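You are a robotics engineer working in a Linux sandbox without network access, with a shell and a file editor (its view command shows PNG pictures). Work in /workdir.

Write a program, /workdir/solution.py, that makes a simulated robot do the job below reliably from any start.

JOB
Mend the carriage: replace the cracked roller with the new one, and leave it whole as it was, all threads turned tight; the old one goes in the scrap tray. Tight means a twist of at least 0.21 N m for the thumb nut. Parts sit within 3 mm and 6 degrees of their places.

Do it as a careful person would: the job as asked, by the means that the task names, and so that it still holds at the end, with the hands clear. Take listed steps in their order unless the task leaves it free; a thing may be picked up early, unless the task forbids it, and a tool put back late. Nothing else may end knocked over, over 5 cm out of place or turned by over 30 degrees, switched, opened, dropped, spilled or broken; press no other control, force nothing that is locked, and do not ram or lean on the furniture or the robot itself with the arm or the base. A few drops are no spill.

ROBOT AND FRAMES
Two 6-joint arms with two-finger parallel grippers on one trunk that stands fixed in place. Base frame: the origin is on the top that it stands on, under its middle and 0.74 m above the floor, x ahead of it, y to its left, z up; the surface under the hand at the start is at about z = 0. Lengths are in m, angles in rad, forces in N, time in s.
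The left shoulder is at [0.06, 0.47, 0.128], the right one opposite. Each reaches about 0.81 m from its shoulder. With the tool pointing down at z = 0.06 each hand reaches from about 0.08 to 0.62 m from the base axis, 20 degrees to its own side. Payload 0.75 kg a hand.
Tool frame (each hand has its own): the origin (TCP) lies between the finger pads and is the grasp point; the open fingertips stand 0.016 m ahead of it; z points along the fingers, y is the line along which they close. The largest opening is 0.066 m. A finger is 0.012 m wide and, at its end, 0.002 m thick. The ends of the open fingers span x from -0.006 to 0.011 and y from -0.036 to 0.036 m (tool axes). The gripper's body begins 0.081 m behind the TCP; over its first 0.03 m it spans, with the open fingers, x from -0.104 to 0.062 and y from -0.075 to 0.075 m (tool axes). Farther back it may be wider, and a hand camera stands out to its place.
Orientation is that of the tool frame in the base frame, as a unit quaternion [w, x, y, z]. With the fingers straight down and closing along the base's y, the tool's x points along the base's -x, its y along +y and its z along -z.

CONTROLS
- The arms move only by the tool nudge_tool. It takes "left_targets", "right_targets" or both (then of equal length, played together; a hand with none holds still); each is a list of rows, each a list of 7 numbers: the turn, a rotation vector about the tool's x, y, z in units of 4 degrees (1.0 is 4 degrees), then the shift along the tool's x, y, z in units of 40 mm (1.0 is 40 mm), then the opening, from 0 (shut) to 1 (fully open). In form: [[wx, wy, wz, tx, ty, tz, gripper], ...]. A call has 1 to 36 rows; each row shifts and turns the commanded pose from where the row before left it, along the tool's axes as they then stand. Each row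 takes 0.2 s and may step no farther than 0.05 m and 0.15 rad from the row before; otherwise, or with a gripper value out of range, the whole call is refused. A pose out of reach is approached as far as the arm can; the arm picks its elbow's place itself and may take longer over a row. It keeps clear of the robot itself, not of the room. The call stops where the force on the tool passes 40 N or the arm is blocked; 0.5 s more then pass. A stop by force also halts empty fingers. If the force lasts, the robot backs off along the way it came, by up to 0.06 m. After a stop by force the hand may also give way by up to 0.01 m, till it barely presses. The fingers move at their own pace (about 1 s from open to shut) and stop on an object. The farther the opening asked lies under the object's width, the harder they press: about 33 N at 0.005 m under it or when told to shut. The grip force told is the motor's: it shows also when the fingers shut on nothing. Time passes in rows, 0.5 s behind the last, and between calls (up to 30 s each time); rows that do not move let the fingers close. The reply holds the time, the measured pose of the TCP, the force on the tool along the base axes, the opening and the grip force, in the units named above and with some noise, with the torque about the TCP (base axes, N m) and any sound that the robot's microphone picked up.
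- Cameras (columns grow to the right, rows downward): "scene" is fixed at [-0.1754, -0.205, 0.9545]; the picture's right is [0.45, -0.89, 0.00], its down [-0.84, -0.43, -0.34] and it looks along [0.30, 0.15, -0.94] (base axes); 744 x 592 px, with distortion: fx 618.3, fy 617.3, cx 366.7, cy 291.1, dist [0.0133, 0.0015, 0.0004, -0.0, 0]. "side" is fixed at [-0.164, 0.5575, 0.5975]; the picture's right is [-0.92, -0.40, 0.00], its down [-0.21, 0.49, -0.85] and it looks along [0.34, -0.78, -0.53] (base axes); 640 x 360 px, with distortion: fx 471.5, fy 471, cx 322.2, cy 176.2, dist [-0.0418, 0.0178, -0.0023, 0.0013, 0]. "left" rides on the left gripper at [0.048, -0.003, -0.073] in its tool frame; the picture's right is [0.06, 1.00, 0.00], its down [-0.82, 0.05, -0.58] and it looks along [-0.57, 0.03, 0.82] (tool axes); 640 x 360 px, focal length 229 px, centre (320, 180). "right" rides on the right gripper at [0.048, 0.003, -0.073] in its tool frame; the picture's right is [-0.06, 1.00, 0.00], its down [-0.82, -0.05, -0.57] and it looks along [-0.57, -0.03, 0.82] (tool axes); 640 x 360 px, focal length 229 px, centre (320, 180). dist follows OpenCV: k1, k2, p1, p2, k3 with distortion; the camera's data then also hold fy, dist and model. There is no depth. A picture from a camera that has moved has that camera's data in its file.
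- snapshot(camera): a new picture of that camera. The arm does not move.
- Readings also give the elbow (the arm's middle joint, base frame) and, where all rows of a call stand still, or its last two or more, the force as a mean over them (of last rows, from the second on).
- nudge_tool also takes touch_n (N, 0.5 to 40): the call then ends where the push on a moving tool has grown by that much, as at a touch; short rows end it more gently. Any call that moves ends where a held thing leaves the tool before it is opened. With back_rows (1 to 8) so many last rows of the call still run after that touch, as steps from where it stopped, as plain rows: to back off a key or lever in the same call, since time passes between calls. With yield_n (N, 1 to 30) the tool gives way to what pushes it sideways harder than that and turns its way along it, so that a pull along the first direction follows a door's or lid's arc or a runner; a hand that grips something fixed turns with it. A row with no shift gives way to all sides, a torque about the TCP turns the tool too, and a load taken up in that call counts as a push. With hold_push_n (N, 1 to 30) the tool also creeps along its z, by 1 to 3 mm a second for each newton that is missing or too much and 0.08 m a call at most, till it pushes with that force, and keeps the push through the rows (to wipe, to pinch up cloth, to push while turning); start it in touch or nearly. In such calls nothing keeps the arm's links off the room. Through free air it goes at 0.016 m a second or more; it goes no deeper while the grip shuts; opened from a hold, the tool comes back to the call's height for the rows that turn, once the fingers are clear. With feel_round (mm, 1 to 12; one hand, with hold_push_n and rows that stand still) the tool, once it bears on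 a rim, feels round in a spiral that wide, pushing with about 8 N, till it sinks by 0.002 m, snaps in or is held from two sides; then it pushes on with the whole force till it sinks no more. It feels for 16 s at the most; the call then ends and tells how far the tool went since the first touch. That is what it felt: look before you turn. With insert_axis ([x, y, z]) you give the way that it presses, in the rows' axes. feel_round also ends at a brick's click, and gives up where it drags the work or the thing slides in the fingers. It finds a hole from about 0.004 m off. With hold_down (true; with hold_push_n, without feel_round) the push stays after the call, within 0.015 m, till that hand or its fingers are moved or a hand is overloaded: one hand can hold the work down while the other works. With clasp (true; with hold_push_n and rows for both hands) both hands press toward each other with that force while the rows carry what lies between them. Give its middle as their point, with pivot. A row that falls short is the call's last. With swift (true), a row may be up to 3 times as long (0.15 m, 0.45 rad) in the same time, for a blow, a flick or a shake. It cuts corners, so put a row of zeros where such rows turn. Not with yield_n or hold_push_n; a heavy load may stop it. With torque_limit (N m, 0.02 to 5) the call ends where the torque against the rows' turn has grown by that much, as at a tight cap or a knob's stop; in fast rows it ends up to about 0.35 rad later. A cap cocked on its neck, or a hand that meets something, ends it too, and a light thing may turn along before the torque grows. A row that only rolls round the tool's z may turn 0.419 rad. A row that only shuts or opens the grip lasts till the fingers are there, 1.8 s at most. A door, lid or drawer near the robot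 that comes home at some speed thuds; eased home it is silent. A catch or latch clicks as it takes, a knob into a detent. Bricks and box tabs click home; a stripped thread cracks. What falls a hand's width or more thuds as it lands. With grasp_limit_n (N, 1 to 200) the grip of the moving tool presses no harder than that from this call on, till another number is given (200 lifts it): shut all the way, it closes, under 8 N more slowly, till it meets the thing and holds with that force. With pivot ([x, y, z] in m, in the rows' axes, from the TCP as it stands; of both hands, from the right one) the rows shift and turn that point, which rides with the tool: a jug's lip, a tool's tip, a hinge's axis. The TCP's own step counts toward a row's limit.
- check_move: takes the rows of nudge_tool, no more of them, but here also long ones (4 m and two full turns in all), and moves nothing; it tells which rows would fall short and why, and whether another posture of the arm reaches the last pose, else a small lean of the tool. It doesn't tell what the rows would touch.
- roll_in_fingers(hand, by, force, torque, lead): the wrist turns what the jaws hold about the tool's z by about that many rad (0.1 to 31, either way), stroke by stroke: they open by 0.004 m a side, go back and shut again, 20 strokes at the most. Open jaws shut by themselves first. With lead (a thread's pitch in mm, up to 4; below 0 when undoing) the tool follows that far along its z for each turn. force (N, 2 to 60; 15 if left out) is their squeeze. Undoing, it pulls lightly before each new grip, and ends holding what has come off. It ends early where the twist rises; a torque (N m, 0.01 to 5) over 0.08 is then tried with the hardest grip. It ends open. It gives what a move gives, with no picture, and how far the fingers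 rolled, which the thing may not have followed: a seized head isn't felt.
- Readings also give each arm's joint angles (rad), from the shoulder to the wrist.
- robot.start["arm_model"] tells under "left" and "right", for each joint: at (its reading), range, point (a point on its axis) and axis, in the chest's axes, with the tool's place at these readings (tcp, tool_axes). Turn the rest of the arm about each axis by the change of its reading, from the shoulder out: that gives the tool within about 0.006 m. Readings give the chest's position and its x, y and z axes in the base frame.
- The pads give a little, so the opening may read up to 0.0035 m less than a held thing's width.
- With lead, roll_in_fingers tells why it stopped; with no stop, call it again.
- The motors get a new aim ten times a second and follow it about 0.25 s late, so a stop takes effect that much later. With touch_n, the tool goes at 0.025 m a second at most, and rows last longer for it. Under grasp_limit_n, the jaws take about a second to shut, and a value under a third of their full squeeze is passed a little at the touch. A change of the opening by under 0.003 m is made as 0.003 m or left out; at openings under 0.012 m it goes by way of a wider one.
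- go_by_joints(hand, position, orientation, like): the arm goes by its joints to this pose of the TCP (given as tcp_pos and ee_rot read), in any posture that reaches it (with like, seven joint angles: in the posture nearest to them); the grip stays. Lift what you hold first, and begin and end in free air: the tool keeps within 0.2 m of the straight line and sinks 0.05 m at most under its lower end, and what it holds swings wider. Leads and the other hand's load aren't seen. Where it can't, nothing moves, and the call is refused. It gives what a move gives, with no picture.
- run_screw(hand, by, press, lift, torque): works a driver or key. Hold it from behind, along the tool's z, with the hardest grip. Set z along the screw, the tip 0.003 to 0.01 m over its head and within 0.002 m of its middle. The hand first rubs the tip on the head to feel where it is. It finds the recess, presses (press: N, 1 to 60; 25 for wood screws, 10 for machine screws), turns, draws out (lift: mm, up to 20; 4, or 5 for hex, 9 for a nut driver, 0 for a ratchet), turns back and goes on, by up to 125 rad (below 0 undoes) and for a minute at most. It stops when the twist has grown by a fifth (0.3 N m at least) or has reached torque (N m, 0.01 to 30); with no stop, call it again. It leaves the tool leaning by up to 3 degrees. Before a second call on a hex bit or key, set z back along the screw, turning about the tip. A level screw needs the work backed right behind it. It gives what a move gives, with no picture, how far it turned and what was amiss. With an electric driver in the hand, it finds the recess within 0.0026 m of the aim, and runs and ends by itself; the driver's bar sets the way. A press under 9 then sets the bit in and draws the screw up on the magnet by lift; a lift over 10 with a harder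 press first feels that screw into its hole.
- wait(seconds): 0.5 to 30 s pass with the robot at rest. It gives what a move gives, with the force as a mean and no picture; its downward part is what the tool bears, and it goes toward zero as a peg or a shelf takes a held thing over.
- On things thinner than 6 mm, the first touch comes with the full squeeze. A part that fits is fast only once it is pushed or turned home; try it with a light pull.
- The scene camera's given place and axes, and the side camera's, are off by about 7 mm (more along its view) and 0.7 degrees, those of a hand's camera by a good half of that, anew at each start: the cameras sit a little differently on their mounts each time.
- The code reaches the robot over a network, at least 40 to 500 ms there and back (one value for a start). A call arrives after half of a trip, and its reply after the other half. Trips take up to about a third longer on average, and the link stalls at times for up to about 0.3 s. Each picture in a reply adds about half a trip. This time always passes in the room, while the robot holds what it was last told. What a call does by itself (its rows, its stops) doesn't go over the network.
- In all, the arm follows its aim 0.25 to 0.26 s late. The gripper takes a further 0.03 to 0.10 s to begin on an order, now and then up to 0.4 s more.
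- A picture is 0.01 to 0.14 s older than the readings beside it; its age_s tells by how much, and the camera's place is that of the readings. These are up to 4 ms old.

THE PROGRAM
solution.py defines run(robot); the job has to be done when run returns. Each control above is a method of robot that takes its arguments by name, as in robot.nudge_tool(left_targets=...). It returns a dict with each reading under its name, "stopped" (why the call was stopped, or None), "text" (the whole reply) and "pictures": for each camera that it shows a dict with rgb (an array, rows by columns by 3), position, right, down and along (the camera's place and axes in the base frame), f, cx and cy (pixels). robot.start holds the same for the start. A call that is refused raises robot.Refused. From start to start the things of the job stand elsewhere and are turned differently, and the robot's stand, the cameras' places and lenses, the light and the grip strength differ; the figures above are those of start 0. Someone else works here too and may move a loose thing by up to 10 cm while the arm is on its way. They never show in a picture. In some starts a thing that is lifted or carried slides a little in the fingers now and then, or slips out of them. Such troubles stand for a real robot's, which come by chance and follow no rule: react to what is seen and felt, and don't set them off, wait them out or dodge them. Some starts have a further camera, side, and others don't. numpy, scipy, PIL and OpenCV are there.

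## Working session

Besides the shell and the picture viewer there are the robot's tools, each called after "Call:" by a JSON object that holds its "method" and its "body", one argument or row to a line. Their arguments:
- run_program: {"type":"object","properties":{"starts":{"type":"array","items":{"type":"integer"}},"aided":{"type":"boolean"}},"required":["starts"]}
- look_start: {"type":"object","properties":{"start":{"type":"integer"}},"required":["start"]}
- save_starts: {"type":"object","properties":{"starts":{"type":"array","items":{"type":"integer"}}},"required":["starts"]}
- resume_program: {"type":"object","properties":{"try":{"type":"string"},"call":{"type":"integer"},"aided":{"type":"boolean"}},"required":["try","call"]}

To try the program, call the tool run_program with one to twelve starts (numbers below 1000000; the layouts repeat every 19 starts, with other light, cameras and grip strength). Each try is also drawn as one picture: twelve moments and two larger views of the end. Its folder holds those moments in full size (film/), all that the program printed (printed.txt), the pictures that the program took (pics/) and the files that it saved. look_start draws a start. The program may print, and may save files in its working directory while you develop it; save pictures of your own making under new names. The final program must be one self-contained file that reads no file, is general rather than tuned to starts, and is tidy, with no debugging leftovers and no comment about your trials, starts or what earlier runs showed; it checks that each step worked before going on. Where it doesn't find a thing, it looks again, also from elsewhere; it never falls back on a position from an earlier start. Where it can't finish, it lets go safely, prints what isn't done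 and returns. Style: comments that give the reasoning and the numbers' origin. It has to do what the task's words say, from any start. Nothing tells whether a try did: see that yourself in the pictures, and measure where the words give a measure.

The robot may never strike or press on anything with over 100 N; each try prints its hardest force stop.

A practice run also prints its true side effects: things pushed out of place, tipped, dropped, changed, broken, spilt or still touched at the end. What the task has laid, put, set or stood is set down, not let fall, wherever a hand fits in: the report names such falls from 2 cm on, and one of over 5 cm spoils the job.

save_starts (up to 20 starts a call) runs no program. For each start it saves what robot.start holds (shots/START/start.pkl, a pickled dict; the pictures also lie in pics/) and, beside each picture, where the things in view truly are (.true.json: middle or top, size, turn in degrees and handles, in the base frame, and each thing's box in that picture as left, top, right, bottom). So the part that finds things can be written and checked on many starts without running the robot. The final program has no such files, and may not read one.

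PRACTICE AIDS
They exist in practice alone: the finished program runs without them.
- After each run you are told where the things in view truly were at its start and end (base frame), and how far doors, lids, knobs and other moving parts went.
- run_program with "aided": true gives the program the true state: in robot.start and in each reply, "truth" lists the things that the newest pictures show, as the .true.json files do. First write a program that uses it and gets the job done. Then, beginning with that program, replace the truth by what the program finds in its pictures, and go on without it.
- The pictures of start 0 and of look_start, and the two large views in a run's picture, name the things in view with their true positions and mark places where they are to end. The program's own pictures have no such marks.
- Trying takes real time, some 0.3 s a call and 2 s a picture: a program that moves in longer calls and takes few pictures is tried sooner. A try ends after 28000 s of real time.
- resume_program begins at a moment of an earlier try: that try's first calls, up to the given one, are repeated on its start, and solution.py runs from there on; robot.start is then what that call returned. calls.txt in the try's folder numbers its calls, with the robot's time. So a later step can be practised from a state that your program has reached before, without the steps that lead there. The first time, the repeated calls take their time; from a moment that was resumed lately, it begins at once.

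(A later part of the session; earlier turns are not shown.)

Call:
{"method": "run_program", "body": {
  "starts": [146,147,153,154,155,156,157,158,159,164,167,169],
  "aided": true
}}

```text
start 146: the program ran to its end; ended at 1164 s after 665 calls; force stops 0; side effects: none; picture: runs/020_start146/film.png
truly, at the start (base frame, m): roller middle [0.166, 0.1, 0.026], turned -90.0 degrees; roller middle [0.214, 0.1, 0.026], turned -90.0 degrees; roller middle [0.316, 0.182, 0.008], turned -26.0 degrees; roller middle [0.214, 0.02, 0.026], turned -90.0 degrees; cup deck middle [0.19, 0.06, 0.044], turned -90.0 degrees; rubber buffer middle [0.19, 0.13, 0.05], turned -90.0 degrees; rubber buffer middle [0.19, -0.01, 0.05], turned -90.0 degrees; thumb nut middle [0.19, 0.13, 0.065], turned -90.0 degrees; thumb nut middle [0.19, -0.01, 0.065], turned -90.0 degrees; cracked roller middle [0.166, 0.02, 0.026], turned -90.0 degrees; w scrap top [0.224, -0.18, 0.004], turned 0.0 degrees; leaflet middle [0.516, 0.062, 0.133], turned -88.0 degrees; scrap tray middle [0.224, -0.18, 0.013], turned 0.0 degrees; carriage chassis middle [0.19, 0.06, 0.035], turned -90.0 degrees
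truly, at the end (base frame, m): roller middle [0.166, 0.1, 0.026], turned -90.0 degrees; roller middle [0.214, 0.1, 0.026], turned -92.0 degrees; roller middle [0.166, 0.02, 0.026], turned -135.0 degrees; roller middle [0.214, 0.02, 0.026], turned -89.0 degrees; cup deck middle [0.191, 0.06, 0.044], turned -90.0 degrees; rubber buffer middle [0.189, 0.13, 0.05], turned -90.0 degrees; rubber buffer middle [0.189, -0.01, 0.05], turned -80.0 degrees; thumb nut middle [0.19, 0.13, 0.065], turned 73.0 degrees; thumb nut middle [0.19, -0.01, 0.065], turned 108.0 degrees; cracked roller middle [0.227, -0.187, 0.012], turned -88.0 degrees; w scrap top [0.225, -0.186, 0.004], turned 3.0 degrees; scrap tray middle [0.225, -0.186, 0.013], turned 3.0 degrees; green measure body middle [0.28, -0.725, 0.048], turned -102.0 degrees; short sight glass middle [0.155, -0.76, 0.018], turned 90.0 degrees; carriage chassis middle [0.19, 0.06, 0.035], turned -90.0 degrees; red measure body middle [0.28, -0.815, 0.042], turned -82.0 degrees
DONE call 660 sim 1164.1 real 1790 cpu 52

start 147: the program ran to its end; ended at 945 s after 558 calls; force stops 0; side effects: none; picture: runs/020_start147/film.png
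truly, at the start (base frame, m): roller middle [0.166, 0.0, 0.026], turned -90.0 degrees; roller middle [0.214, 0.0, 0.026], turned -90.0 degrees; roller middle [0.3, -0.068, 0.008], turned -153.0 degrees; roller middle [0.214, -0.08, 0.026], turned -90.0 degrees; cup deck middle [0.19, -0.04, 0.044], turned -90.0 degrees; rubber buffer middle [0.19, 0.03, 0.05], turned -90.0 degrees; rubber buffer middle [0.19, -0.11, 0.05], turned -90.0 degrees; thumb nut middle [0.19, 0.03, 0.065], turned -90.0 degrees; thumb nut middle [0.19, -0.11, 0.065], turned -90.0 degrees; cracked roller middle [0.166, -0.08, 0.026], turned -90.0 degrees; w scrap top [0.129, -0.244, 0.004], turned 74.0 degrees; carriage chassis middle [0.19, -0.04, 0.035], turned -90.0 degrees; leaflet middle [0.501, -0.107, 0.133], turned -95.0 degrees; scrap tray middle [0.129, -0.244, 0.013], turned 74.0 degrees
truly, at the end (base frame, m): roller middle [0.166, 0.0, 0.026], turned -90.0 degrees; roller middle [0.214, 0.0, 0.026], turned -90.0 degrees; roller middle [0.166, -0.08, 0.026], turned -124.0 degrees; roller middle [0.214, -0.08, 0.026], turned -90.0 degrees; cup deck middle [0.19, -0.039, 0.044], turned -91.0 degrees; rubber buffer middle [0.19, 0.029, 0.05], turned -90.0 degrees; rubber buffer middle [0.19, -0.11, 0.05], turned -89.0 degrees; thumb nut middle [0.19, 0.03, 0.065], turned 85.0 degrees; thumb nut middle [0.19, -0.11, 0.065], turned 52.0 degrees; cracked roller middle [0.132, -0.245, 0.012], turned 135.0 degrees; w scrap top [0.128, -0.245, 0.004], turned 75.0 degrees; scrap tray middle [0.128, -0.245, 0.013], turned 75.0 degrees; leaflet middle [0.501, -0.107, 0.133], turned -95.0 degrees; carriage chassis middle [0.19, -0.04, 0.035], turned -90.0 degrees
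DONE call 556 sim 945.3 real 1606 cpu 36

start 153: the program ran to its end; ended at 1134 s after 576 calls; force stops 0; side effects: none; picture: runs/020_start153/film.png
truly, at the start (base frame, m): roller middle [0.166, 0.1, 0.026], turned -90.0 degrees; roller middle [0.214, 0.1, 0.026], turned -90.0 degrees; roller middle [0.252, -0.097, 0.008], turned -123.0 degrees; roller middle [0.214, 0.02, 0.026], turned -90.0 degrees; cup deck middle [0.19, 0.06, 0.044], turned -90.0 degrees; rubber buffer middle [0.19, 0.13, 0.05], turned -90.0 degrees; rubber buffer middle [0.19, -0.01, 0.05], turned -90.0 degrees; thumb nut middle [0.19, 0.13, 0.065], turned -90.0 degrees; thumb nut middle [0.19, -0.01, 0.065], turned -90.0 degrees; cracked roller middle [0.166, 0.02, 0.026], turned -90.0 degrees; w scrap top [0.288, -0.245, 0.004], turned -67.0 degrees; leaflet middle [0.46, 0.122, 0.133], turned -74.0 degrees; scrap tray middle [0.288, -0.245, 0.013], turned -67.0 degrees; carriage chassis middle [0.19, 0.06, 0.035], turned -90.0 degrees
truly, at the end (base frame, m): roller middle [0.166, 0.1, 0.026], turned -91.0 degrees; roller middle [0.214, 0.1, 0.026], turned -90.0 degrees; roller middle [0.166, 0.021, 0.026], turned 174.0 degrees; roller middle [0.214, 0.02, 0.026], turned -90.0 degrees; cup deck middle [0.19, 0.06, 0.044], turned -90.0 degrees; rubber buffer middle [0.19, 0.13, 0.05], turned -91.0 degrees; rubber buffer middle [0.19, -0.009, 0.05], turned -89.0 degrees; thumb nut middle [0.19, 0.13, 0.065], turned 74.0 degrees; thumb nut middle [0.19, -0.01, 0.065], turned 64.0 degrees; cracked roller middle [0.289, -0.244, 0.012], turned 119.0 degrees; w scrap top [0.288, -0.245, 0.004], turned -67.0 degrees; scrap tray middle [0.288, -0.245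, 0.013], turned -67.0 degrees; green measure body middle [0.28, -0.725, 0.048], turned -102.0 degrees; leaflet middle [0.46, 0.122, 0.133], turned -74.0 degrees; short sight glass middle [0.155, -0.76, 0.018], turned 90.0 degrees; carriage chassis middle [0.19, 0.06, 0.035], turned -90.0 degrees
DONE call 574 sim 1133.5 real 1769 cpu 34

start 154: the program ran to its end; ended at 1122 s after 644 calls; force stops 0; side effects: none; picture: runs/020_start154/film.png
truly, at the start (base frame, m): roller middle [0.166, 0.1, 0.026], turned -90.0 degrees; roller middle [0.214, 0.1, 0.026], turned -90.0 degrees; roller middle [0.134, -0.087, 0.008], turned -109.0 degrees; roller middle [0.214, 0.02, 0.026], turned -90.0 degrees; cup deck middle [0.19, 0.06, 0.044], turned -90.0 degrees; rubber buffer middle [0.19, 0.13, 0.05], turned -90.0 degrees; rubber buffer middle [0.19, -0.01, 0.05], turned -90.0 degrees; thumb nut middle [0.19, 0.13, 0.065], turned -90.0 degrees; thumb nut middle [0.19, -0.01, 0.065], turned -90.0 degrees; cracked roller middle [0.166, 0.02, 0.026], turned -90.0 degrees; w scrap top [0.064, -0.232, 0.004], turned -61.0 degrees; leaflet middle [0.496, 0.018, 0.133], turned -98.0 degrees; carriage chassis middle [0.19, 0.06, 0.035], turned -90.0 degrees; scrap tray middle [0.064, -0.232, 0.013], turned -61.0 degrees
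truly, at the end (base frame, m): roller middle [0.166, 0.1, 0.026], turned -88.0 degrees; roller middle [0.214, 0.1, 0.026], turned -91.0 degrees; roller middle [0.166, 0.02, 0.026], turned -50.0 degrees; roller middle [0.214, 0.02, 0.026], turned -91.0 degrees; cup deck middle [0.19, 0.061, 0.044], turned -91.0 degrees; rubber buffer middle [0.191, 0.13, 0.05], turned -91.0 degrees; rubber buffer middle [0.189, -0.009, 0.05], turned 71.0 degrees; thumb nut middle [0.19, 0.13, 0.065], turned -19.0 degrees; thumb nut middle [0.19, -0.01, 0.065], turned -167.0 degrees; cracked roller middle [0.062, -0.232, 0.012], turned -134.0 degrees; w scrap top [0.06, -0.234, 0.004], turned -64.0 degrees; scrap tray middle [0.06, -0.234, 0.013], turned -64.0 degrees; green measure body middle [0.28, -0.725, 0.048], turned -102.0 degrees; carriage chassis middle [0.19, 0.06, 0.035], turned -90.0 degrees; red measure body middle [0.28, -0.815, 0.042], turned -82.0 degrees
DONE call 640 sim 1121.6 real 1763 cpu 60

start 155: the program ran to its end; ended at 259 s after 137 calls; force stops 0; side effects: none; picture: runs/020_start155/film.png
truly, at the start (base frame, m): roller middle [0.166, 0.1, 0.026], turned -90.0 degrees; roller middle [0.214, 0.1, 0.026], turned -90.0 degrees; roller middle [0.082, 0.03, 0.008], turned 119.0 degrees; roller middle [0.214, 0.02, 0.026], turned -90.0 degrees; cup deck middle [0.19, 0.06, 0.044], turned -90.0 degrees; rubber buffer middle [0.19, 0.13, 0.05], turned -90.0 degrees; rubber buffer middle [0.19, -0.01, 0.05], turned -90.0 degrees; thumb nut middle [0.19, 0.13, 0.065], turned -90.0 degrees; thumb nut middle [0.19, -0.01, 0.065], turned -90.0 degrees; cracked roller middle [0.166, 0.02, 0.026], turned -90.0 degrees; w scrap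 top [0.118, -0.182, 0.004], turned 141.0 degrees; leaflet middle [0.435, 0.177, 0.133], turned -103.0 degrees; carriage chassis middle [0.19, 0.06, 0.035], turned -90.0 degrees; scrap tray middle [0.118, -0.182, 0.013], turned 141.0 degrees
truly, at the end (base frame, m): roller middle [0.166, 0.101, 0.026], turned -90.0 degrees; roller middle [0.214, 0.1, 0.026], turned -90.0 degrees; roller middle [0.082, 0.03, 0.008], turned 119.0 degrees; roller middle [0.214, 0.02, 0.026], turned -90.0 degrees; cup deck middle [0.19, 0.06, 0.044], turned -90.0 degrees; rubber buffer middle [0.19, 0.13, 0.05], turned -90.0 degrees; rubber buffer middle [0.19, -0.01, 0.05], turned -90.0 degrees; thumb nut middle [0.19, 0.13, 0.065], turned -90.0 degrees; thumb nut middle [0.173, -0.737, 0.014], turned 85.0 degrees; cracked roller middle [0.166, 0.021, 0.026], turned -90.0 degrees; w scrap top [0.118, -0.182, 0.004], turned 141.0 degrees; leaflet middle [0.435, 0.177, 0.133], turned -103.0 degrees; scrap tray middle [0.118, -0.182, 0.013], turned 141.0 degrees; green measure body middle [0.28, -0.725, 0.048], turned -102.0 degrees; carriage chassis middle [0.19, 0.06, 0.035], turned -90.0 degrees
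FAILED Trouble('the right thumb nut was not found in any place where a hand can take it') in taking off the right thumb nut and buffer call 136 sim 258.8 real 401 cpu 17

start 156: the program ran to its end; ended at 1010 s after 572 calls; force stops 0; side effects: none; picture: runs/020_start156/film.png
truly, at the start (base frame, m): roller middle [0.166, 0.1, 0.026], turned -90.0 degrees; roller middle [0.214, 0.1, 0.026], turned -90.0 degrees; roller middle [0.297, 0.106, 0.008], turned -116.0 degrees; roller middle [0.214, 0.02, 0.026], turned -90.0 degrees; cup deck middle [0.19, 0.06, 0.044], turned -90.0 degrees; rubber buffer middle [0.19, 0.13, 0.05], turned -90.0 degrees; rubber buffer middle [0.19, -0.01, 0.05], turned -90.0 degrees; thumb nut middle [0.19, 0.13, 0.065], turned -90.0 degrees; thumb nut middle [0.19, -0.01, 0.065], turned -90.0 degrees; cracked roller middle [0.166, 0.02, 0.026], turned -90.0 degrees; w scrap top [0.261, -0.201, 0.004], turned -92.0 degrees; scrap tray middle [0.261, -0.201, 0.013], turned -92.0 degrees; leaflet middle [0.486, 0.034, 0.133], turned -87.0 degrees; carriage chassis middle [0.19, 0.06, 0.035], turned -90.0 degrees
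truly, at the end (base frame, m): roller middle [0.167, 0.1, 0.026], turned -90.0 degrees; roller middle [0.215, 0.099, 0.026], turned -91.0 degrees; roller middle [0.166, 0.019, 0.026], turned -56.0 degrees; roller middle [0.214, 0.019, 0.026], turned -91.0 degrees; cup deck middle [0.19, 0.059, 0.044], turned -90.0 degrees; rubber buffer middle [0.19, 0.129, 0.05], turned -90.0 degrees; rubber buffer middle [0.189, -0.011, 0.05], turned -58.0 degrees; thumb nut middle [0.19, 0.13, 0.065], turned 87.0 degrees; thumb nut middle [0.19, -0.01, 0.065], turned 85.0 degrees; cracked roller middle [0.264, -0.202, 0.012], turned -14.0 degrees; w scrap top [0.261, -0.201, 0.004], turned -92.0 degrees; scrap tray middle [0.261, -0.201, 0.013], turned -92.0 degrees; green measure body middle [0.28, -0.725, 0.048], turned -102.0 degrees; carriage chassis middle [0.19, 0.06, 0.035], turned -90.0 degrees
DONE call 570 sim 1009.6 real 1646 cpu 39

start 157: the program ran to its end; ended at 1427 s after 707 calls; force stops 2, the hardest at 44 N; side effects: none; picture: runs/020_start157/film.png
truly, at the start (base frame, m): roller middle [0.166, 0.05, 0.026], turned -90.0 degrees; roller middle [0.214, 0.05, 0.026], turned -90.0 degrees; roller middle [0.173, -0.246, 0.008], turned -166.0 degrees; roller middle [0.214, -0.03, 0.026], turned -90.0 degrees; cup deck middle [0.19, 0.01, 0.044], turned -90.0 degrees; rubber buffer middle [0.19, 0.08, 0.05], turned -90.0 degrees; rubber buffer middle [0.19, -0.06, 0.05], turned -90.0 degrees; thumb nut middle [0.19, 0.08, 0.065], turned -90.0 degrees; thumb nut middle [0.19, -0.06, 0.065], turned -90.0 degrees; cracked roller middle [0.166, -0.03, 0.026], turned -90.0 degrees; w scrap top [0.256, -0.372, 0.004], turned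 -90.0 degrees; leaflet middle [0.389, -0.004, 0.133], turned -79.0 degrees; carriage chassis middle [0.19, 0.01, 0.035], turned -90.0 degrees; scrap tray middle [0.256, -0.372, 0.013], turned -90.0 degrees
truly, at the end (base frame, m): roller middle [0.166, 0.05, 0.026], turned -91.0 degrees; roller middle [0.214, 0.05, 0.026], turned -90.0 degrees; roller middle [0.166, -0.03, 0.026], turned -167.0 degrees; roller middle [0.214, -0.03, 0.026], turned -90.0 degrees; cup deck middle [0.19, 0.011, 0.044], turned -90.0 degrees; rubber buffer middle [0.19, 0.08, 0.05], turned -29.0 degrees; rubber buffer middle [0.189, -0.06, 0.05], turned -106.0 degrees; thumb nut middle [0.19, 0.08, 0.065], turned -3.0 degrees; thumb nut middle [0.19, -0.06, 0.065], turned -27.0 degrees; cracked roller middle [0.255, -0.364, 0.012], turned -164.0 degrees; w scrap top [0.256, -0.372, 0.004], turned -90.0 degrees; scrap tray middle [0.256, -0.372, 0.013], turned -90.0 degrees; green measure body middle [0.28, -0.775, 0.048], turned -102.0 degrees; short sight glass middle [0.155, -0.81, 0.018], turned 90.0 degrees
DONE call 703 sim 1427.2 real 2101 cpu 76

start 158: the program ran to its end; ended at 935 s after 593 calls; force stops 0; side effects: none; picture: runs/020_start158/film.png
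truly, at the start (base frame, m): roller middle [0.166, 0.0, 0.026], turned -90.0 degrees; roller middle [0.214, 0.0, 0.026], turned -90.0 degrees; roller middle [0.217, -0.223, 0.008], turned 40.0 degrees; roller middle [0.214, -0.08, 0.026], turned -90.0 degrees; cup deck middle [0.19, -0.04, 0.044], turned -90.0 degrees; rubber buffer middle [0.19, 0.03, 0.05], turned -90.0 degrees; rubber buffer middle [0.19, -0.11, 0.05], turned -90.0 degrees; thumb nut middle [0.19, 0.03, 0.065], turned -90.0 degrees; thumb nut middle [0.19, -0.11, 0.065], turned -90.0 degrees; cracked roller middle [0.166, -0.08, 0.026], turned -90.0 degrees; w scrap top [0.041, -0.154, 0.004], turned -72.0 degrees; scrap tray middle [0.041, -0.154, 0.013], turned -72.0 degrees
truly, at the end (base frame, m): roller middle [0.166, 0.001, 0.026], turned -90.0 degrees; roller middle [0.214, 0.0, 0.026], turned -90.0 degrees; roller middle [0.166, -0.079, 0.026], turned 39.0 degrees; roller middle [0.213, -0.08, 0.026], turned -90.0 degrees; cup deck middle [0.19, -0.039, 0.044], turned -91.0 degrees; rubber buffer middle [0.191, 0.031, 0.05], turned -58.0 degrees; rubber buffer middle [0.189, -0.109, 0.05], turned -91.0 degrees; thumb nut middle [0.19, 0.03, 0.065], turned 88.0 degrees; thumb nut middle [0.19, -0.11, 0.065], turned 94.0 degrees; cracked roller middle [0.042, -0.155, 0.012], turned -149.0 degrees; w scrap top [0.041, -0.154, 0.004], turned -72.0 degrees; scrap tray middle [0.041, -0.154, 0.013], turned -72.0 degrees; carriage chassis middle [0.19, -0.04, 0.035], turned -90.0 degrees
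DONE call 592 sim 935.0 real 1616 cpu 33

start 159: the program ran to its end; ended at 698 s after 349 calls; force stops 0; side effects: w roller worn on the floor; picture: runs/020_start159/film.png
truly, at the start (base frame, m): roller middle [0.166, 0.1, 0.026], turned -90.0 degrees; roller middle [0.214, 0.1, 0.026], turned -90.0 degrees; roller middle [0.064, 0.082, 0.008], turned 132.0 degrees; roller middle [0.214, 0.02, 0.026], turned -90.0 degrees; cup deck middle [0.19, 0.06, 0.044], turned -90.0 degrees; rubber buffer middle [0.19, 0.13, 0.05], turned -90.0 degrees; rubber buffer middle [0.19, -0.01, 0.05], turned -90.0 degrees; thumb nut middle [0.19, 0.13, 0.065], turned -90.0 degrees; thumb nut middle [0.19, -0.01, 0.065], turned -90.0 degrees; cracked roller middle [0.166, 0.02, 0.026], turned -90.0 degrees; w scrap top [0.32, -0.231, 0.004], turned -60.0 degrees; leaflet middle [0.388, 0.172, 0.133], turned -99.0 degrees; scrap tray middle [0.32, -0.231, 0.013], turned -60.0 degrees; carriage chassis middle [0.19, 0.06, 0.035], turned -90.0 degrees
truly, at the end (base frame, m): roller middle [0.165, 0.1, 0.026], turned -73.0 degrees; roller middle [0.214, 0.101, 0.026], turned -90.0 degrees; roller middle [0.064, 0.082, 0.008], turned 132.0 degrees; roller middle [0.214, 0.02, 0.026], turned -90.0 degrees; cup deck middle [0.035, 0.238, 0.008], turned -90.0 degrees; rubber buffer middle [0.118, 0.25, 0.007], turned -179.0 degrees; rubber buffer middle [0.155, -0.092, 0.007], turned -37.0 degrees; thumb nut middle [0.17, 0.239, 0.008], turned 135.0 degrees; thumb nut middle [0.174, -0.12, 0.008], turned 45.0 degrees; cracked roller middle [-0.674, 0.579, -0.725], turned 119.0 degrees; w scrap top [0.32, -0.231, 0.004], turned -60.0 degrees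; scrap tray middle [0.32, -0.231, 0.013], turned -60.0 degrees; leaflet middle [0.388, 0.172, 0.133], turned -99.0 degrees; green measure body middle [0.28, -0.725, 0.048], turned -102.0 degrees; carriage chassis middle [0.19, 0.06, 0.035], turned -90.0 degrees; red measure body middle [0.28, -0.815, 0.042], turned -82.0 degrees
FAILED Trouble('the cracked roller was not found in any place where a hand can take it') in putting the cracked roller in the scrap tray call 345 sim 698.1 real 1012 cpu 37

start 164: the program ran to its end; ended at 1097 s after 612 calls; force stops 0; side effects: none; picture: runs/020_start164/film.png
truly, at the start (base frame, m): roller middle [0.116, 0.05, 0.026], turned -90.0 degrees; roller middle [0.164, 0.05, 0.026], turned -90.0 degrees; roller middle [0.047, -0.084, 0.008], turned 75.0 degrees; roller middle [0.164, -0.03, 0.026], turned -90.0 degrees; cup deck middle [0.14, 0.01, 0.044], turned -90.0 degrees; rubber buffer middle [0.14, 0.08, 0.05], turned -90.0 degrees; rubber buffer middle [0.14, -0.06, 0.05], turned -90.0 degrees; thumb nut middle [0.14, 0.08, 0.065], turned -90.0 degrees; thumb nut middle [0.14, -0.06, 0.065], turned -90.0 degrees; cracked roller middle [0.116, -0.03, 0.026], turned -90.0 degrees; w scrap top [0.181, -0.232, 0.004], turned -80.0 degrees; leaflet middle [0.337, 0.128, 0.133], turned -90.0 degrees; carriage chassis middle [0.14, 0.01, 0.035], turned -90.0 degrees; scrap tray middle [0.181, -0.232, 0.013], turned -80.0 degrees
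truly, at the end (base frame, m): roller middle [0.117, 0.051, 0.026], turned -86.0 degrees; roller middle [0.165, 0.05, 0.026], turned -90.0 degrees; roller middle [0.116, -0.03, 0.026], turned -151.0 degrees; roller middle [0.164, -0.03, 0.026], turned -90.0 degrees; cup deck middle [0.141, 0.01, 0.044], turned -90.0 degrees; rubber buffer middle [0.141, 0.08, 0.05], turned -70.0 degrees; rubber buffer middle [0.14, -0.06, 0.05], turned -89.0 degrees; thumb nut middle [0.14, 0.08, 0.065], turned 90.0 degrees; thumb nut middle [0.14, -0.06, 0.065], turned -93.0 degrees; cracked roller middle [0.183, -0.228, 0.012], turned -163.0 degrees; w scrap top [0.181, -0.232, 0.004], turned -80.0 degrees; scrap tray middle [0.181, -0.232, 0.013], turned -80.0 degrees; leaflet middle [0.337, 0.128, 0.133], turned -90.0 degrees; green measure body middle [0.23, -0.775, 0.048], turned -102.0 degrees
DONE call 611 sim 1096.5 real 1790 cpu 51

start 167: the program ran to its end; ended at 1326 s after 556 calls; force stops 0; side effects: none; picture: runs/020_start167/film.png
truly, at the start (base frame, m): roller middle [0.166, 0.0, 0.026], turned -90.0 degrees; roller middle [0.214, 0.0, 0.026], turned -90.0 degrees; roller middle [0.016, -0.139, 0.008], turned 154.0 degrees; roller middle [0.214, -0.08, 0.026], turned -90.0 degrees; cup deck middle [0.19, -0.04, 0.044], turned -90.0 degrees; rubber buffer middle [0.19, 0.03, 0.05], turned -90.0 degrees; rubber buffer middle [0.19, -0.11, 0.05], turned -90.0 degrees; thumb nut middle [0.19, 0.03, 0.065], turned -90.0 degrees; thumb nut middle [0.19, -0.11, 0.065], turned -90.0 degrees; cracked roller middle [0.166, -0.08, 0.026], turned -90.0 degrees; w scrap top [0.061, -0.267, 0.004], turned 84.0 degrees; leaflet middle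 [0.416, -0.024, 0.133], turned -90.0 degrees; carriage chassis middle [0.19, -0.04, 0.035], turned -90.0 degrees; scrap tray middle [0.061, -0.267, 0.013], turned 84.0 degrees
truly, at the end (base frame, m): roller middle [0.166, 0.0, 0.026], turned -92.0 degrees; roller middle [0.214, 0.0, 0.026], turned -90.0 degrees; roller middle [0.016, -0.139, 0.008], turned 154.0 degrees; roller middle [0.214, -0.08, 0.026], turned -90.0 degrees; cup deck middle [0.161, 0.044, 0.049], turned -52.0 degrees; rubber buffer middle [0.131, 0.118, 0.007], turned -58.0 degrees; rubber buffer middle [0.184, -0.272, 0.007], turned -90.0 degrees; thumb nut middle [0.171, 0.145, 0.008], turned 23.0 degrees; thumb nut middle [0.171, -0.212, 0.008], turned 66.0 degrees; cracked roller middle [0.166, -0.08, 0.026], turned -90.0 degrees; w scrap top [0.061, -0.267, 0.004], turned 84.0 degrees; scrap tray middle [0.061, -0.267, 0.013], turned 84.0 degrees; carriage chassis middle [0.19, -0.04, 0.035], turned -90.0 degrees; leaflet middle [0.416, -0.024, 0.133], turned -90.0 degrees; green measure body middle [0.28, -0.825, 0.048], turned -102.0 degrees
FAILED Trouble('the deck was not found in any place where a hand can take it') in taking off the deck call 554 sim 1326.1 real 1823 cpu 292

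start 169: the program ran to its end; ended at 610 s after 344 calls; force stops 0; side effects: none; picture: runs/020_start169/film.png
truly, at the start (base frame, m): roller middle [0.116, 0.0, 0.026], turned -90.0 degrees; roller middle [0.164, 0.0, 0.026], turned -90.0 degrees; roller middle [0.112, -0.251, 0.008], turned -39.0 degrees; roller middle [0.164, -0.08, 0.026], turned -90.0 degrees; cup deck middle [0.14, -0.04, 0.044], turned -90.0 degrees; rubber buffer middle [0.14, 0.03, 0.05], turned -90.0 degrees; rubber buffer middle [0.14, -0.11, 0.05], turned -90.0 degrees; thumb nut middle [0.14, 0.03, 0.065], turned -90.0 degrees; thumb nut middle [0.14, -0.11, 0.065], turned -90.0 degrees; cracked roller middle [0.116, -0.08, 0.026], turned -90.0 degrees; w scrap top [0.243, -0.29, 0.004], turned -113.0 degrees; scrap tray middle [0.243, -0.29, 0.013], turned -113.0 degrees; leaflet middle [0.417, 0.077, 0.133], turned -85.0 degrees
truly, at the end (base frame, m): 
FAILED Trouble('the left thumb nut got away too often') in taking off the left thumb nut and buffer call 342 sim 610.3 real 930 cpu 45
```

```bash
cd /workdir && for s in 146 147 153 154 155 156 157 158 159 164 167 169; do echo "== $s"; grep -E "trying again|INJECTED|left the tool" runs/020_start$s/log.txt | grep -v 'slipped out' | sed -E 's/ +! nudge_tool \{\} ->//; s/; the commanded.*//' | cut -c1-120; done
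```

```text
== 146
[81 173s] INJECTED DROP of right thumb nut row 1/13 {}
[115 230s] INJECTED DROP of right buffer row 8/19 {}
[216 418s] INJECTED DROP of deck row 4/21 {}
[271 526s] INJECTED DROP of new roller row 16/26 {}
[452 798s] INJECTED DROP of right thumb nut row 17/23 {}
the right thumb nut is not where it was; trying again
== 147
[79 168s] INJECTED DROP of right thumb nut row 1/14 {}
[240 447s] INJECTED DROP of cracked roller row 7/20 {}
== 153
[234 503s] INJECTED DROP of cracked roller row 13/30 {}
[334 684s] INJECTED DROP of left buffer row 2/18 {}
== 154
[83 174s] INJECTED DROP of right thumb nut row 6/13 {}
[144 294s] INJECTED DROP of right buffer row 6/18 {}
[262 506s] INJECTED DROP of deck row 9/21 {}
[361 665s] INJECTED DROP of deck row 20/25 {}
== 155
[86 173s] INJECTED DROP of right thumb nut row 5/13 {}
== 156
[103 206s] INJECTED DROP of right buffer row 1/17 {}
the fingers did not get hold of the right buffer; trying again
[376 681s] INJECTED DROP of right buffer row 5/21 {}
== 157
[86 205s] INJECTED DROP of right thumb nut row 6/12 {}
[189 402s] INJECTED DROP of left thumb nut row 6/17 {}
the left arm was stopped: stopped in row 2 (left hand): the force on the tool passed its limit at 44 N (the readings are
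the left arm was stopped: stopped in row 2 (left hand): the force on the tool passed its limit at 44 N (the readings are
[358 724s] INJECTED DROP of deck row 21/36 {}
the deck is not where it was; trying again
[494 996s] INJECTED DROP of right thumb nut row 12/19 {}
== 158
[340 558s] INJECTED DROP of left buffer row 14/21 {}
== 159
[136 260s] INJECTED DROP of right buffer row 3/18 {}
[234 451s] INJECTED DROP of left buffer row 5/17 {}
[254 494s] INJECTED DROP of deck row 9/23 {}
[292 573s] INJECTED DROP of cracked roller row 4/32 {}
== 164
[253 463s] INJECTED DROP of cracked roller row 2/24 {}
the left buffer is not where it was; trying again
the left buffer is not where it was; trying again
== 167
[203 390s] INJECTED DROP of left buffer row 10/16 {}
[222 425s] INJECTED DROP of deck row 9/27 {}
the deck is not where it was; trying again
the deck is not where it was; trying again
the deck is not where it was; trying again
the deck is not where it was; trying again
the deck is not where it was; trying again
the deck is not where it was; trying again
the deck is not where it was; trying again
the deck is not where it was; trying again
== 169
[110 228s] INJECTED DROP of right thumb nut row 1/12 {}
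[125 254s] stopped in row 6 (right hand): the held thing left the tool
[252 463s] INJECTED DROP of left thumb nut row 5/12 {}
the left arm was stopped: left hand out of reach, approached as far as the arm can; trying again
the left arm was stopped: left hand out of reach, approached as far as the arm can; trying again
the left arm was stopped: left hand out of reach, approached as far as the arm can; trying again
the left arm was stopped: left hand out of reach, approached as far as the arm can; trying again
the left arm was stopped: left hand out of reach, approached as far as the arm can; trying again
the left arm was stopped: left hand out of reach, approached as far as the arm can; trying again
the left arm was stopped: left hand out of reach, approached as far as the arm can; trying again
the left arm was stopped: left hand out of reach, approached as far as the arm can; trying again
the left arm was stopped: left hand out of reach, approached as far as the arm can; trying again
the left arm was stopped: left hand out of reach, approached as far as the arm can; trying again
the left arm was stopped: left hand out of reach, approached as far as the arm can; trying again
```

```bash
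cd /workdir && sed -n '/SEARCH left thumb/,$p' runs/020_start169/log.txt | grep -v "settle\|  roll \|  spot\|best grip" | sed -E 's/shares \[[^]]*\]//; s/\| ok.*//; s/\| no.*/NO/' | cut -c1-170 | head -100
```

```text
[254 467s] SEARCH left thumb nut
[257 470s]     look left [-18.3 134.7 130.8] tilt [-0.   0.7] yaw -90.1 
[257 470s]       locate left thumb nut True [-139.7  115.1   16. ] tilt [-0.  0.] yaw -179.7 T 180  true [-140.  115.    0.] tilt 180 yaw -54.0
[257 470s] TAKE left left thumb nut
[260 480s]     look left [-177.9  133.9   43.2] tilt [-40.4  22.7] yaw -29.2 NO
[260 480s]       locate left thumb nut True [-142.7  114.6   16. ] tilt [ 0.1 -0. ] yaw -178.9 T 180  true [-140.  115.    0.] tilt 180 yaw -54.0
[261 483s]    ! nudge_tool {} -> None {'left hand out of reach, approached as far as the arm can': "row 2 (row 2: the arm would meet the robot's body; short by 0.003 m an
the left arm was stopped: left hand out of reach, approached as far as the arm can; trying again
[263 486s] TAKE left left thumb nut
[266 489s]     look left [-178.7  135.3   40.8] tilt [-40.8  22. ] yaw -28.4 NO
[266 489s]       locate left thumb nut True [-142.6  114.5   16. ] tilt [0.1 0. ] yaw 35.2 T 180  true [-140.  115.    0.] tilt 180 yaw -54.0
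[269 495s]    ! nudge_tool {} -> None {'left hand out of reach, approached as far as the arm can': "row 1 (row 1: the arm would meet the robot's body; short by 0.004 m an
the left arm was stopped: left hand out of reach, approached as far as the arm can; trying again
[271 498s] TAKE left left thumb nut
[274 502s]     look left [-176.5  140.9   40.1] tilt [-35.6  29.7] yaw -40.1 NO
[274 502s]       locate left thumb nut True [-142.7  114.5   16. ] tilt [ 0.1 -0.1] yaw -120.3 T 180  true [-140.  115.    0.] tilt 180 yaw -54.0
[275 505s]    ! nudge_tool {} -> None {'left hand out of reach, approached as far as the arm can': "row 3 (row 3: the arm would meet the robot's body; short by 0.003 m an
the left arm was stopped: left hand out of reach, approached as far as the arm can; trying again
[277 508s] TAKE left left thumb nut
[280 511s]     look left [-179.3  135.8   41.7] tilt [-40.   23.2] yaw -30.2 NO
[280 511s]       locate left thumb nut True [-142.1  114.4   16. ] tilt [ 0.1 -0. ] yaw -99.8 T 180  true [-140.  115.    0.] tilt 180 yaw -54.0
[281 514s]    ! nudge_tool {} -> None {'left hand out of reach, approached as far as the arm can': "row 2 (row 2: the arm would meet the robot's body; short by 0.005 m an
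the left arm was stopped: left hand out of reach, approached as far as the arm can; trying again
[283 517s] TAKE left left thumb nut
[286 521s]     look left [-180.9  132.6   40.7] tilt [-42.1  19.4] yaw -24.7 NO
[286 521s]       locate left thumb nut True [-143.3  114.8   16. ] tilt [0.1 0.1] yaw -178.9 T 180  true [-140.  115.    0.] tilt 180 yaw -54.0
[287 523s]    ! nudge_tool {} -> None {'left hand out of reach, approached as far as the arm can': "row 2 (row 2: the arm would meet the robot's body; short by 0.005 m an
the left arm was stopped: left hand out of reach, approached as far as the arm can; trying again
[289 526s] TAKE left left thumb nut
[292 530s]     look left [-180.1  135.1   41.4] tilt [-40.6  22.4] yaw -28.9 NO
[292 530s]       locate left thumb nut True [-142.5  114.4   16. ] tilt [0.  0.1] yaw 36.0 T 180  true [-140.  115.    0.] tilt 180 yaw -54.0
[296 537s]    ! nudge_tool {} -> None {'left hand out of reach, approached as far as the arm can': "row 1 (row 1: the arm would meet the robot's body; short by 0.003 m an
the left arm was stopped: left hand out of reach, approached as far as the arm can; trying again
[298 540s] TAKE left left thumb nut
[301 544s]     look left [-175.1  142.    40.1] tilt [-36.1  29.3] yaw -38.9 NO
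[301 544s]       locate left thumb nut True [-141.7  114.1   16. ] tilt [0. 0.] yaw 173.1 T 180  true [-140.  115.    0.] tilt 180 yaw -54.0
[306 551s]    ! nudge_tool {} -> None {'left hand out of reach, approached as far as the arm can': "row 1 (row 1: the arm would meet the robot's body; short by 0.006 m an
the left arm was stopped: left hand out of reach, approached as far as the arm can; trying again
[308 554s] TAKE left left thumb nut
[311 558s]     look left [-175.1  140.3   39.4] tilt [-37.2  27.8] yaw -36.9 NO
[311 558s]       locate left thumb nut True [-141.2  114.6   16. ] tilt [0. 0.] yaw 168.8 T 180  true [-139.  115.    0.] tilt 180 yaw -51.0
[312 560s]    ! nudge_tool {} -> None {'left hand out of reach, approached as far as the arm can': "row 2 (row 2: the arm would meet the robot's body; short by 0.003 m an
the left arm was stopped: left hand out of reach, approached as far as the arm can; trying again
[314 563s] TAKE left left thumb nut
[317 567s]     look left [-179.   133.4   41.4] tilt [-41.7  20.6] yaw -26.1 NO
[317 567s]       locate left thumb nut True [-141.4  114.5   16. ] tilt [ 0.1 -0. ] yaw 67.8 T 180  true [-139.  115.    0.] tilt 180 yaw -51.0
[322 576s]    ! nudge_tool {} -> None {'left hand out of reach, approached as far as the arm can': "row 1 (row 1: the arm would meet the robot's body; short by 0.004 m an
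the left arm was stopped: left hand out of reach, approached as far as the arm can; trying again
[324 579s] TAKE left left thumb nut
[327 583s]     look left [-174.4  140.1   40.8] tilt [-37.1  27.8] yaw -37.2 NO
[327 583s]       locate left thumb nut True [-141.   115.1   16. ] tilt [-0.   0.2] yaw 77.9 T 180  
[328 585s]    ! nudge_tool {} -> None {'left hand out of reach, approached as far as the arm can': "row 3 (row 3: the arm would meet the robot's body; short by 0.003 m an
the left arm was stopped: left hand out of reach, approached as far as the arm can; trying again
[330 588s] TAKE left left thumb nut
[333 592s]     look left [-180.1  133.1   42.5] tilt [-41.   21.2] yaw -26.9 NO
[333 592s]       locate left thumb nut True [-140.8  115.1   16. ] tilt [ 0.1 -0.1] yaw 68.3 T 180  
[336 598s]    ! nudge_tool {} -> None {'left hand out of reach, approached as far as the arm can': "row 1 (row 1: the arm would meet the robot's body; short by 0.005 m an
the left arm was stopped: left hand out of reach, approached as far as the arm can; trying again
Traceback (most recent call last):
  File "solution.py", line 2127, in run
    JOB = Job(spy); main(spy); result = 'DONE'
                    ~~~~^^^^^
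  File "solution.py", line 2119, in main
    JOB.mend()
    ~~~~~~~~^^
  File "solution.py", line 1902, in mend
    self.put_aside(arm, bench.nuts[arm.sign])
    ~~~~~~~~~~~~~~^^^^^^^^^^^^^^^^^^^^^^^^^^^
  File "solution.py", line 2049, in g
    r = f(self, *a, **k)
  File "solution.py", line 1763, in put_aside
    self.carry(arm, part, lambda *_: self.park(arm, arm), is_parked)
    ~~~~~~~~~~^^^^^^^^^^^^^^^^^^^^^^^^^^^^^^^^^^^^^^^^^^^^^^^^^^^^^^
  File "solution.py", line 1737, in carry
    raise Trouble(f"the {part.name} got away too often")
<run_path>.Trouble: the left thumb nut got away too often
FAILED Trouble('the left thumb nut got away too often') in taking off the left thumb nut and buffer
```

```bash
cd /workdir && F='s/shares \[[^]]*\]//; s/\| ok.*//; s/\| no.*/NO/'; echo == 157; sed -n '/^.189 402s/,/^.250 /p' runs/020_start157/log.txt | grep -v "  roll \|  spot" | sed -E "$F" | cut -c1-190 | head -50; echo == 164;  grep -B6 -A8 "left buffer is not where" runs/020_start164/log.txt | grep -v "settle\|  roll " | sed -E "$F" | cut -c1-170 | head -50
```

```text
== 157
[189 402s]    ! nudge_tool {} -> INJECTED DROP of left thumb nut row 6/17 {}
the left thumb nut slipped out of the fingers; trying again
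[191 406s] SEARCH left thumb nut
[194 411s]     look left [ -6.7 128.2 130. ] tilt [-0.  0.] yaw -89.8 
[194 411s]       locate left thumb nut True [-20.5 111.    0. ] tilt [0.  0.2] yaw -0.1 T 0  true [-21. 111.   0.] tilt 3 yaw 169.0
[194 411s]     best grip left [-21.5 114.9  20.2] tilt [-4.5 17.3] yaw -75.1 0.4
[194 411s]     best grip right [-21.9 109.7  20.4] tilt [-6.3 -6.1] yaw -135.1 -0.7
[194 411s]     best grip left [-21.5 114.9  20.2] tilt [-4.5 17.3] yaw -75.1 0.4
[194 411s]     best grip right [-21.9 109.7  20.4] tilt [-6.3 -6.1] yaw -135.1 -0.7
[194 411s] TAKE left left thumb nut
[194 411s]     best grip left [-21.5 114.9  20.2] tilt [-4.5 17.3] yaw -75.1 0.4
[197 420s]     look left [-27.  126.6  56.1] tilt [-4.5 16.9] yaw -74.6 
[197 420s]       locate left thumb nut True [-20.4 111.    0.3] tilt [-0.5  2.1] yaw 105.7 T 2  true [-21. 111.   0.] tilt 3 yaw 169.0
[197 420s]     best grip left [-20.6 111.8  20.8] tilt [-0.5  2.1] yaw -44.3 0.3
[200 427s]     look left [-19.8 112.1  61.8] tilt [-0.9  2.4] yaw -44.4 
[200 427s]       locate left thumb nut True [-20.4 111.1   0.1] tilt [-0.3  0.4] yaw 0.3 T 0  true [-21. 111.   0.] tilt 3 yaw 169.0
[200 427s]     best grip left [-22.5 114.5  20.2] tilt [-9.2 15.7] yaw -59.7 0.6
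[201 430s]     settle True in 0 off [-0.8 -0.3  1.1] tilt [-9.1 16. ]
[209 442s]    ! nudge_tool {} -> stopped in row 2 (left hand): the force on the tool passed its limit at 44 N (the readings are from after the stop); the commanded pose is now the measured o
the left arm was stopped: stopped in row 2 (left hand): the force on the tool passed its limit at 44 N (the readings are from after the stop); the commanded pose is now the measured one; try
[211 445s]     best grip left [-21.5 114.9  20.2] tilt [-4.9 17.5] yaw -74.7 0.6
[211 445s]     best grip right [-21.9 109.8  20.4] tilt [-6.6 -6. ] yaw -134.7 -0.5
[211 445s] TAKE left left thumb nut
[211 445s]     best grip left [-21.5 114.9  20.2] tilt [-4.9 17.5] yaw -74.7 0.6
[214 450s]     look left [-25.3 127.6  57.9] tilt [-5.2 17.5] yaw -74.4 
[214 450s]       locate left thumb nut True [-20.4 111.    0.3] tilt [-0.6  2. ] yaw 0.2 T 2  true [-21. 111.   0.] tilt 3 yaw 169.0
[214 450s]     best grip left [-20.6 111.7  20.8] tilt [-0.6  2. ] yaw -44.8 0.2
[217 458s]     look left [-20.8 111.5  61.6] tilt [-1.  2.] yaw -44.8 
[217 458s]       locate left thumb nut True [-20.4 110.9   0.2] tilt [-0.5  1.3] yaw 130.7 T 1  true [-21. 111.   0.] tilt 3 yaw 169.0
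[217 458s]     best grip left [-21.9 112.9  20.5] tilt [-6.3  8.1] yaw -49.3 0.3
[218 462s]     settle True in 0 off [ 0.2 -0.4  1.3] tilt [-6.1  8.3]
[225 472s]    ! nudge_tool {} -> stopped in row 2 (left hand): the force on the tool passed its limit at 44 N (the readings are from after the stop); the commanded pose is now the measured o
the left arm was stopped: stopped in row 2 (left hand): the force on the tool passed its limit at 44 N (the readings are from after the stop); the commanded pose is now the measured one; try
[227 475s]     best grip left [-21.5 113.1  20.5] tilt [-4.4  9.3] yaw -64.3 0.1
[227 475s]     best grip right [-22.1 110.1  20.5] tilt [-7.3 -4.6] yaw -139.3 -0.1
[227 475s] TAKE left left thumb nut
[227 475s]     best grip left [-21.5 113.1  20.5] tilt [-4.4  9.3] yaw -64.3 0.1
[230 480s]     look left [-25.3 120.4  59.7] tilt [-4.7  9.1] yaw -64.2 
[230 480s]       locate left thumb nut True [-20.4 111.    0.2] tilt [-0.6  1.6] yaw 132.7 T 2  true [-21. 111.   0.] tilt 3 yaw 169.0
[230 480s]     best grip left [-20.6 111.6  20.7] tilt [-0.6  1.6] yaw -47.3 0.0
[231 484s]     settle True in 0 off [-0.1 -1.2 -0.6] tilt [-0.4  1.6]
[233 488s]     settle True in 1 off [ 0.7 -0.3  0.3] tilt [-0.6  1.7]
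[234 489s]     grip 26.6 33.2 N [-21.  111.1  21. ] tilt [-0.5  1.6] yaw -47.2 F [-0.1  0.8  0.6]
[236 491s]     look left [-21.4 112.8  34.5] tilt [-0.4  1.2] yaw -47.1 NO
[236 491s]       held left thumb nut [-20.7 111.9  14.4] tilt [-1.1  2.3] yaw 132.7 hand [-0.6  0.1 20.1] [-1.3 -0.3]   true [-21. 112.  14.] tilt 3 yaw 169.0
[236 491s] SET_DOWN left [-13.1 184.5   0.3] tilt [0. 0.] yaw -0.2 -1.5749
[239 498s]     look left [-12.4 185.4  54.4] tilt [-0.3 -1.4] yaw -89.8 
[239 498s]       held left thumb nut [-12.3 185.2  34.2] tilt [0.3 0.1] yaw 89.9 hand [-0.7 -0.  20.2] [-1.5 -0.7]   true [-12. 184.  34.] tilt 1 yaw 126.0
[241 502s]     move [-13.5 185.1  20.7] tilt [-0.6 -1.6] yaw -90.5 off [-0.2  0.4  1.2] F [0.4 1.  8.4]
[244 506s]     look left [-13.8 184.8  49.9] tilt [-0.6 -1.9] yaw -90.1 
== 164
[335 603s]     best grip right None -1000.0
[335 603s] TAKE left left buffer
[338 613s]     look left [ 21.5 230.8  56.5] tilt [ 0.2 -0.7] yaw -165.5 NO
[338 613s]     spot left buffer [ 56.6 303.6   0. ] tilt [0. 0.] yaw -0.0 0.42 
[338 613s]     spot left buffer None 0.20 
[338 613s]       locate left buffer False [ 21.5 228.5   0.2] tilt [ 0. -0.] yaw -75.0 T 0  true [ 58. 303.   0.] tilt 0 yaw -70.0
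the left buffer is not where it was; trying again
[340 617s] SEARCH left buffer
[343 622s]     look left [ 21.  227.9 127.7] tilt [ 0.1 -0.4] yaw -89.9 
[343 622s]     spot left buffer [ 0.6 63.6  0. ] tilt [0. 0.] yaw -0.0 0.57 
[343 622s]     spot left buffer None 0.25 
[343 622s]       locate left buffer False [ 21.5 228.5   0.2] tilt [ 0. -0.] yaw -75.0 T 0  true [ 58. 303.   0.] tilt 0 yaw -70.0
[346 630s]     spot left buffer [-266.9  353.1    0. ] tilt [0. 0.] yaw -0.0 0.31 true [ 58. 303.   0.] tilt 0 yaw -70.0
[348 638s]     arrived left off [-4.1 -2.3  7. ]
[349 638s]     look left [-271.4  351.1  136.7] tilt [0.9 0.9] yaw -90.2 NO
--
[349 638s]     best grip right None -1000.0
[349 638s] TAKE left left buffer
[349 638s]     best grip left [-253.7  283.7   29.7] tilt [29.6 -0.9] yaw 0.6 20.0
[352 648s]     look left [-233.1  280.4   62.4] tilt [29.6 -1.1] yaw 0.9 NO
[352 648s]     spot left buffer None 0.00 
[352 648s]       locate left buffer False [-266.9  283.8   18.8] tilt [57.1  0.5] yaw 0.6 T 0  true [ 58. 303.   0.] tilt 0 yaw -70.0
the left buffer is not where it was; trying again
[354 652s] SEARCH left buffer
[357 659s]     look left [-267.5  284.   129.6] tilt [-0.5 -0. ] yaw -90.0 NO
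[357 659s]     spot left buffer [-269.8  324.9    0. ] tilt [0. 0.] yaw -0.0 0.96 
[357 659s]     spot left buffer [-269.8  240.9    0. ] tilt [0. 0.] yaw -0.0 0.76 
[357 659s]     spot left buffer [-269.8   44.9    0. ] tilt [0. 0.] yaw -0.0 0.72 
[357 659s]       locate left buffer False [-266.9  283.8   18.8] tilt [57.1  0.5] yaw 0.6 T 0  true [ 58. 303.   0.] tilt 0 yaw -70.0
[360 668s]     spot left buffer [-264.9  357.1    0. ] tilt [0. 0.] yaw -0.0 0.31 true [ 58. 303.   0.] tilt 0 yaw -70.0
[362 676s]     arrived left off [-3.5 -2.3  6.6]
```

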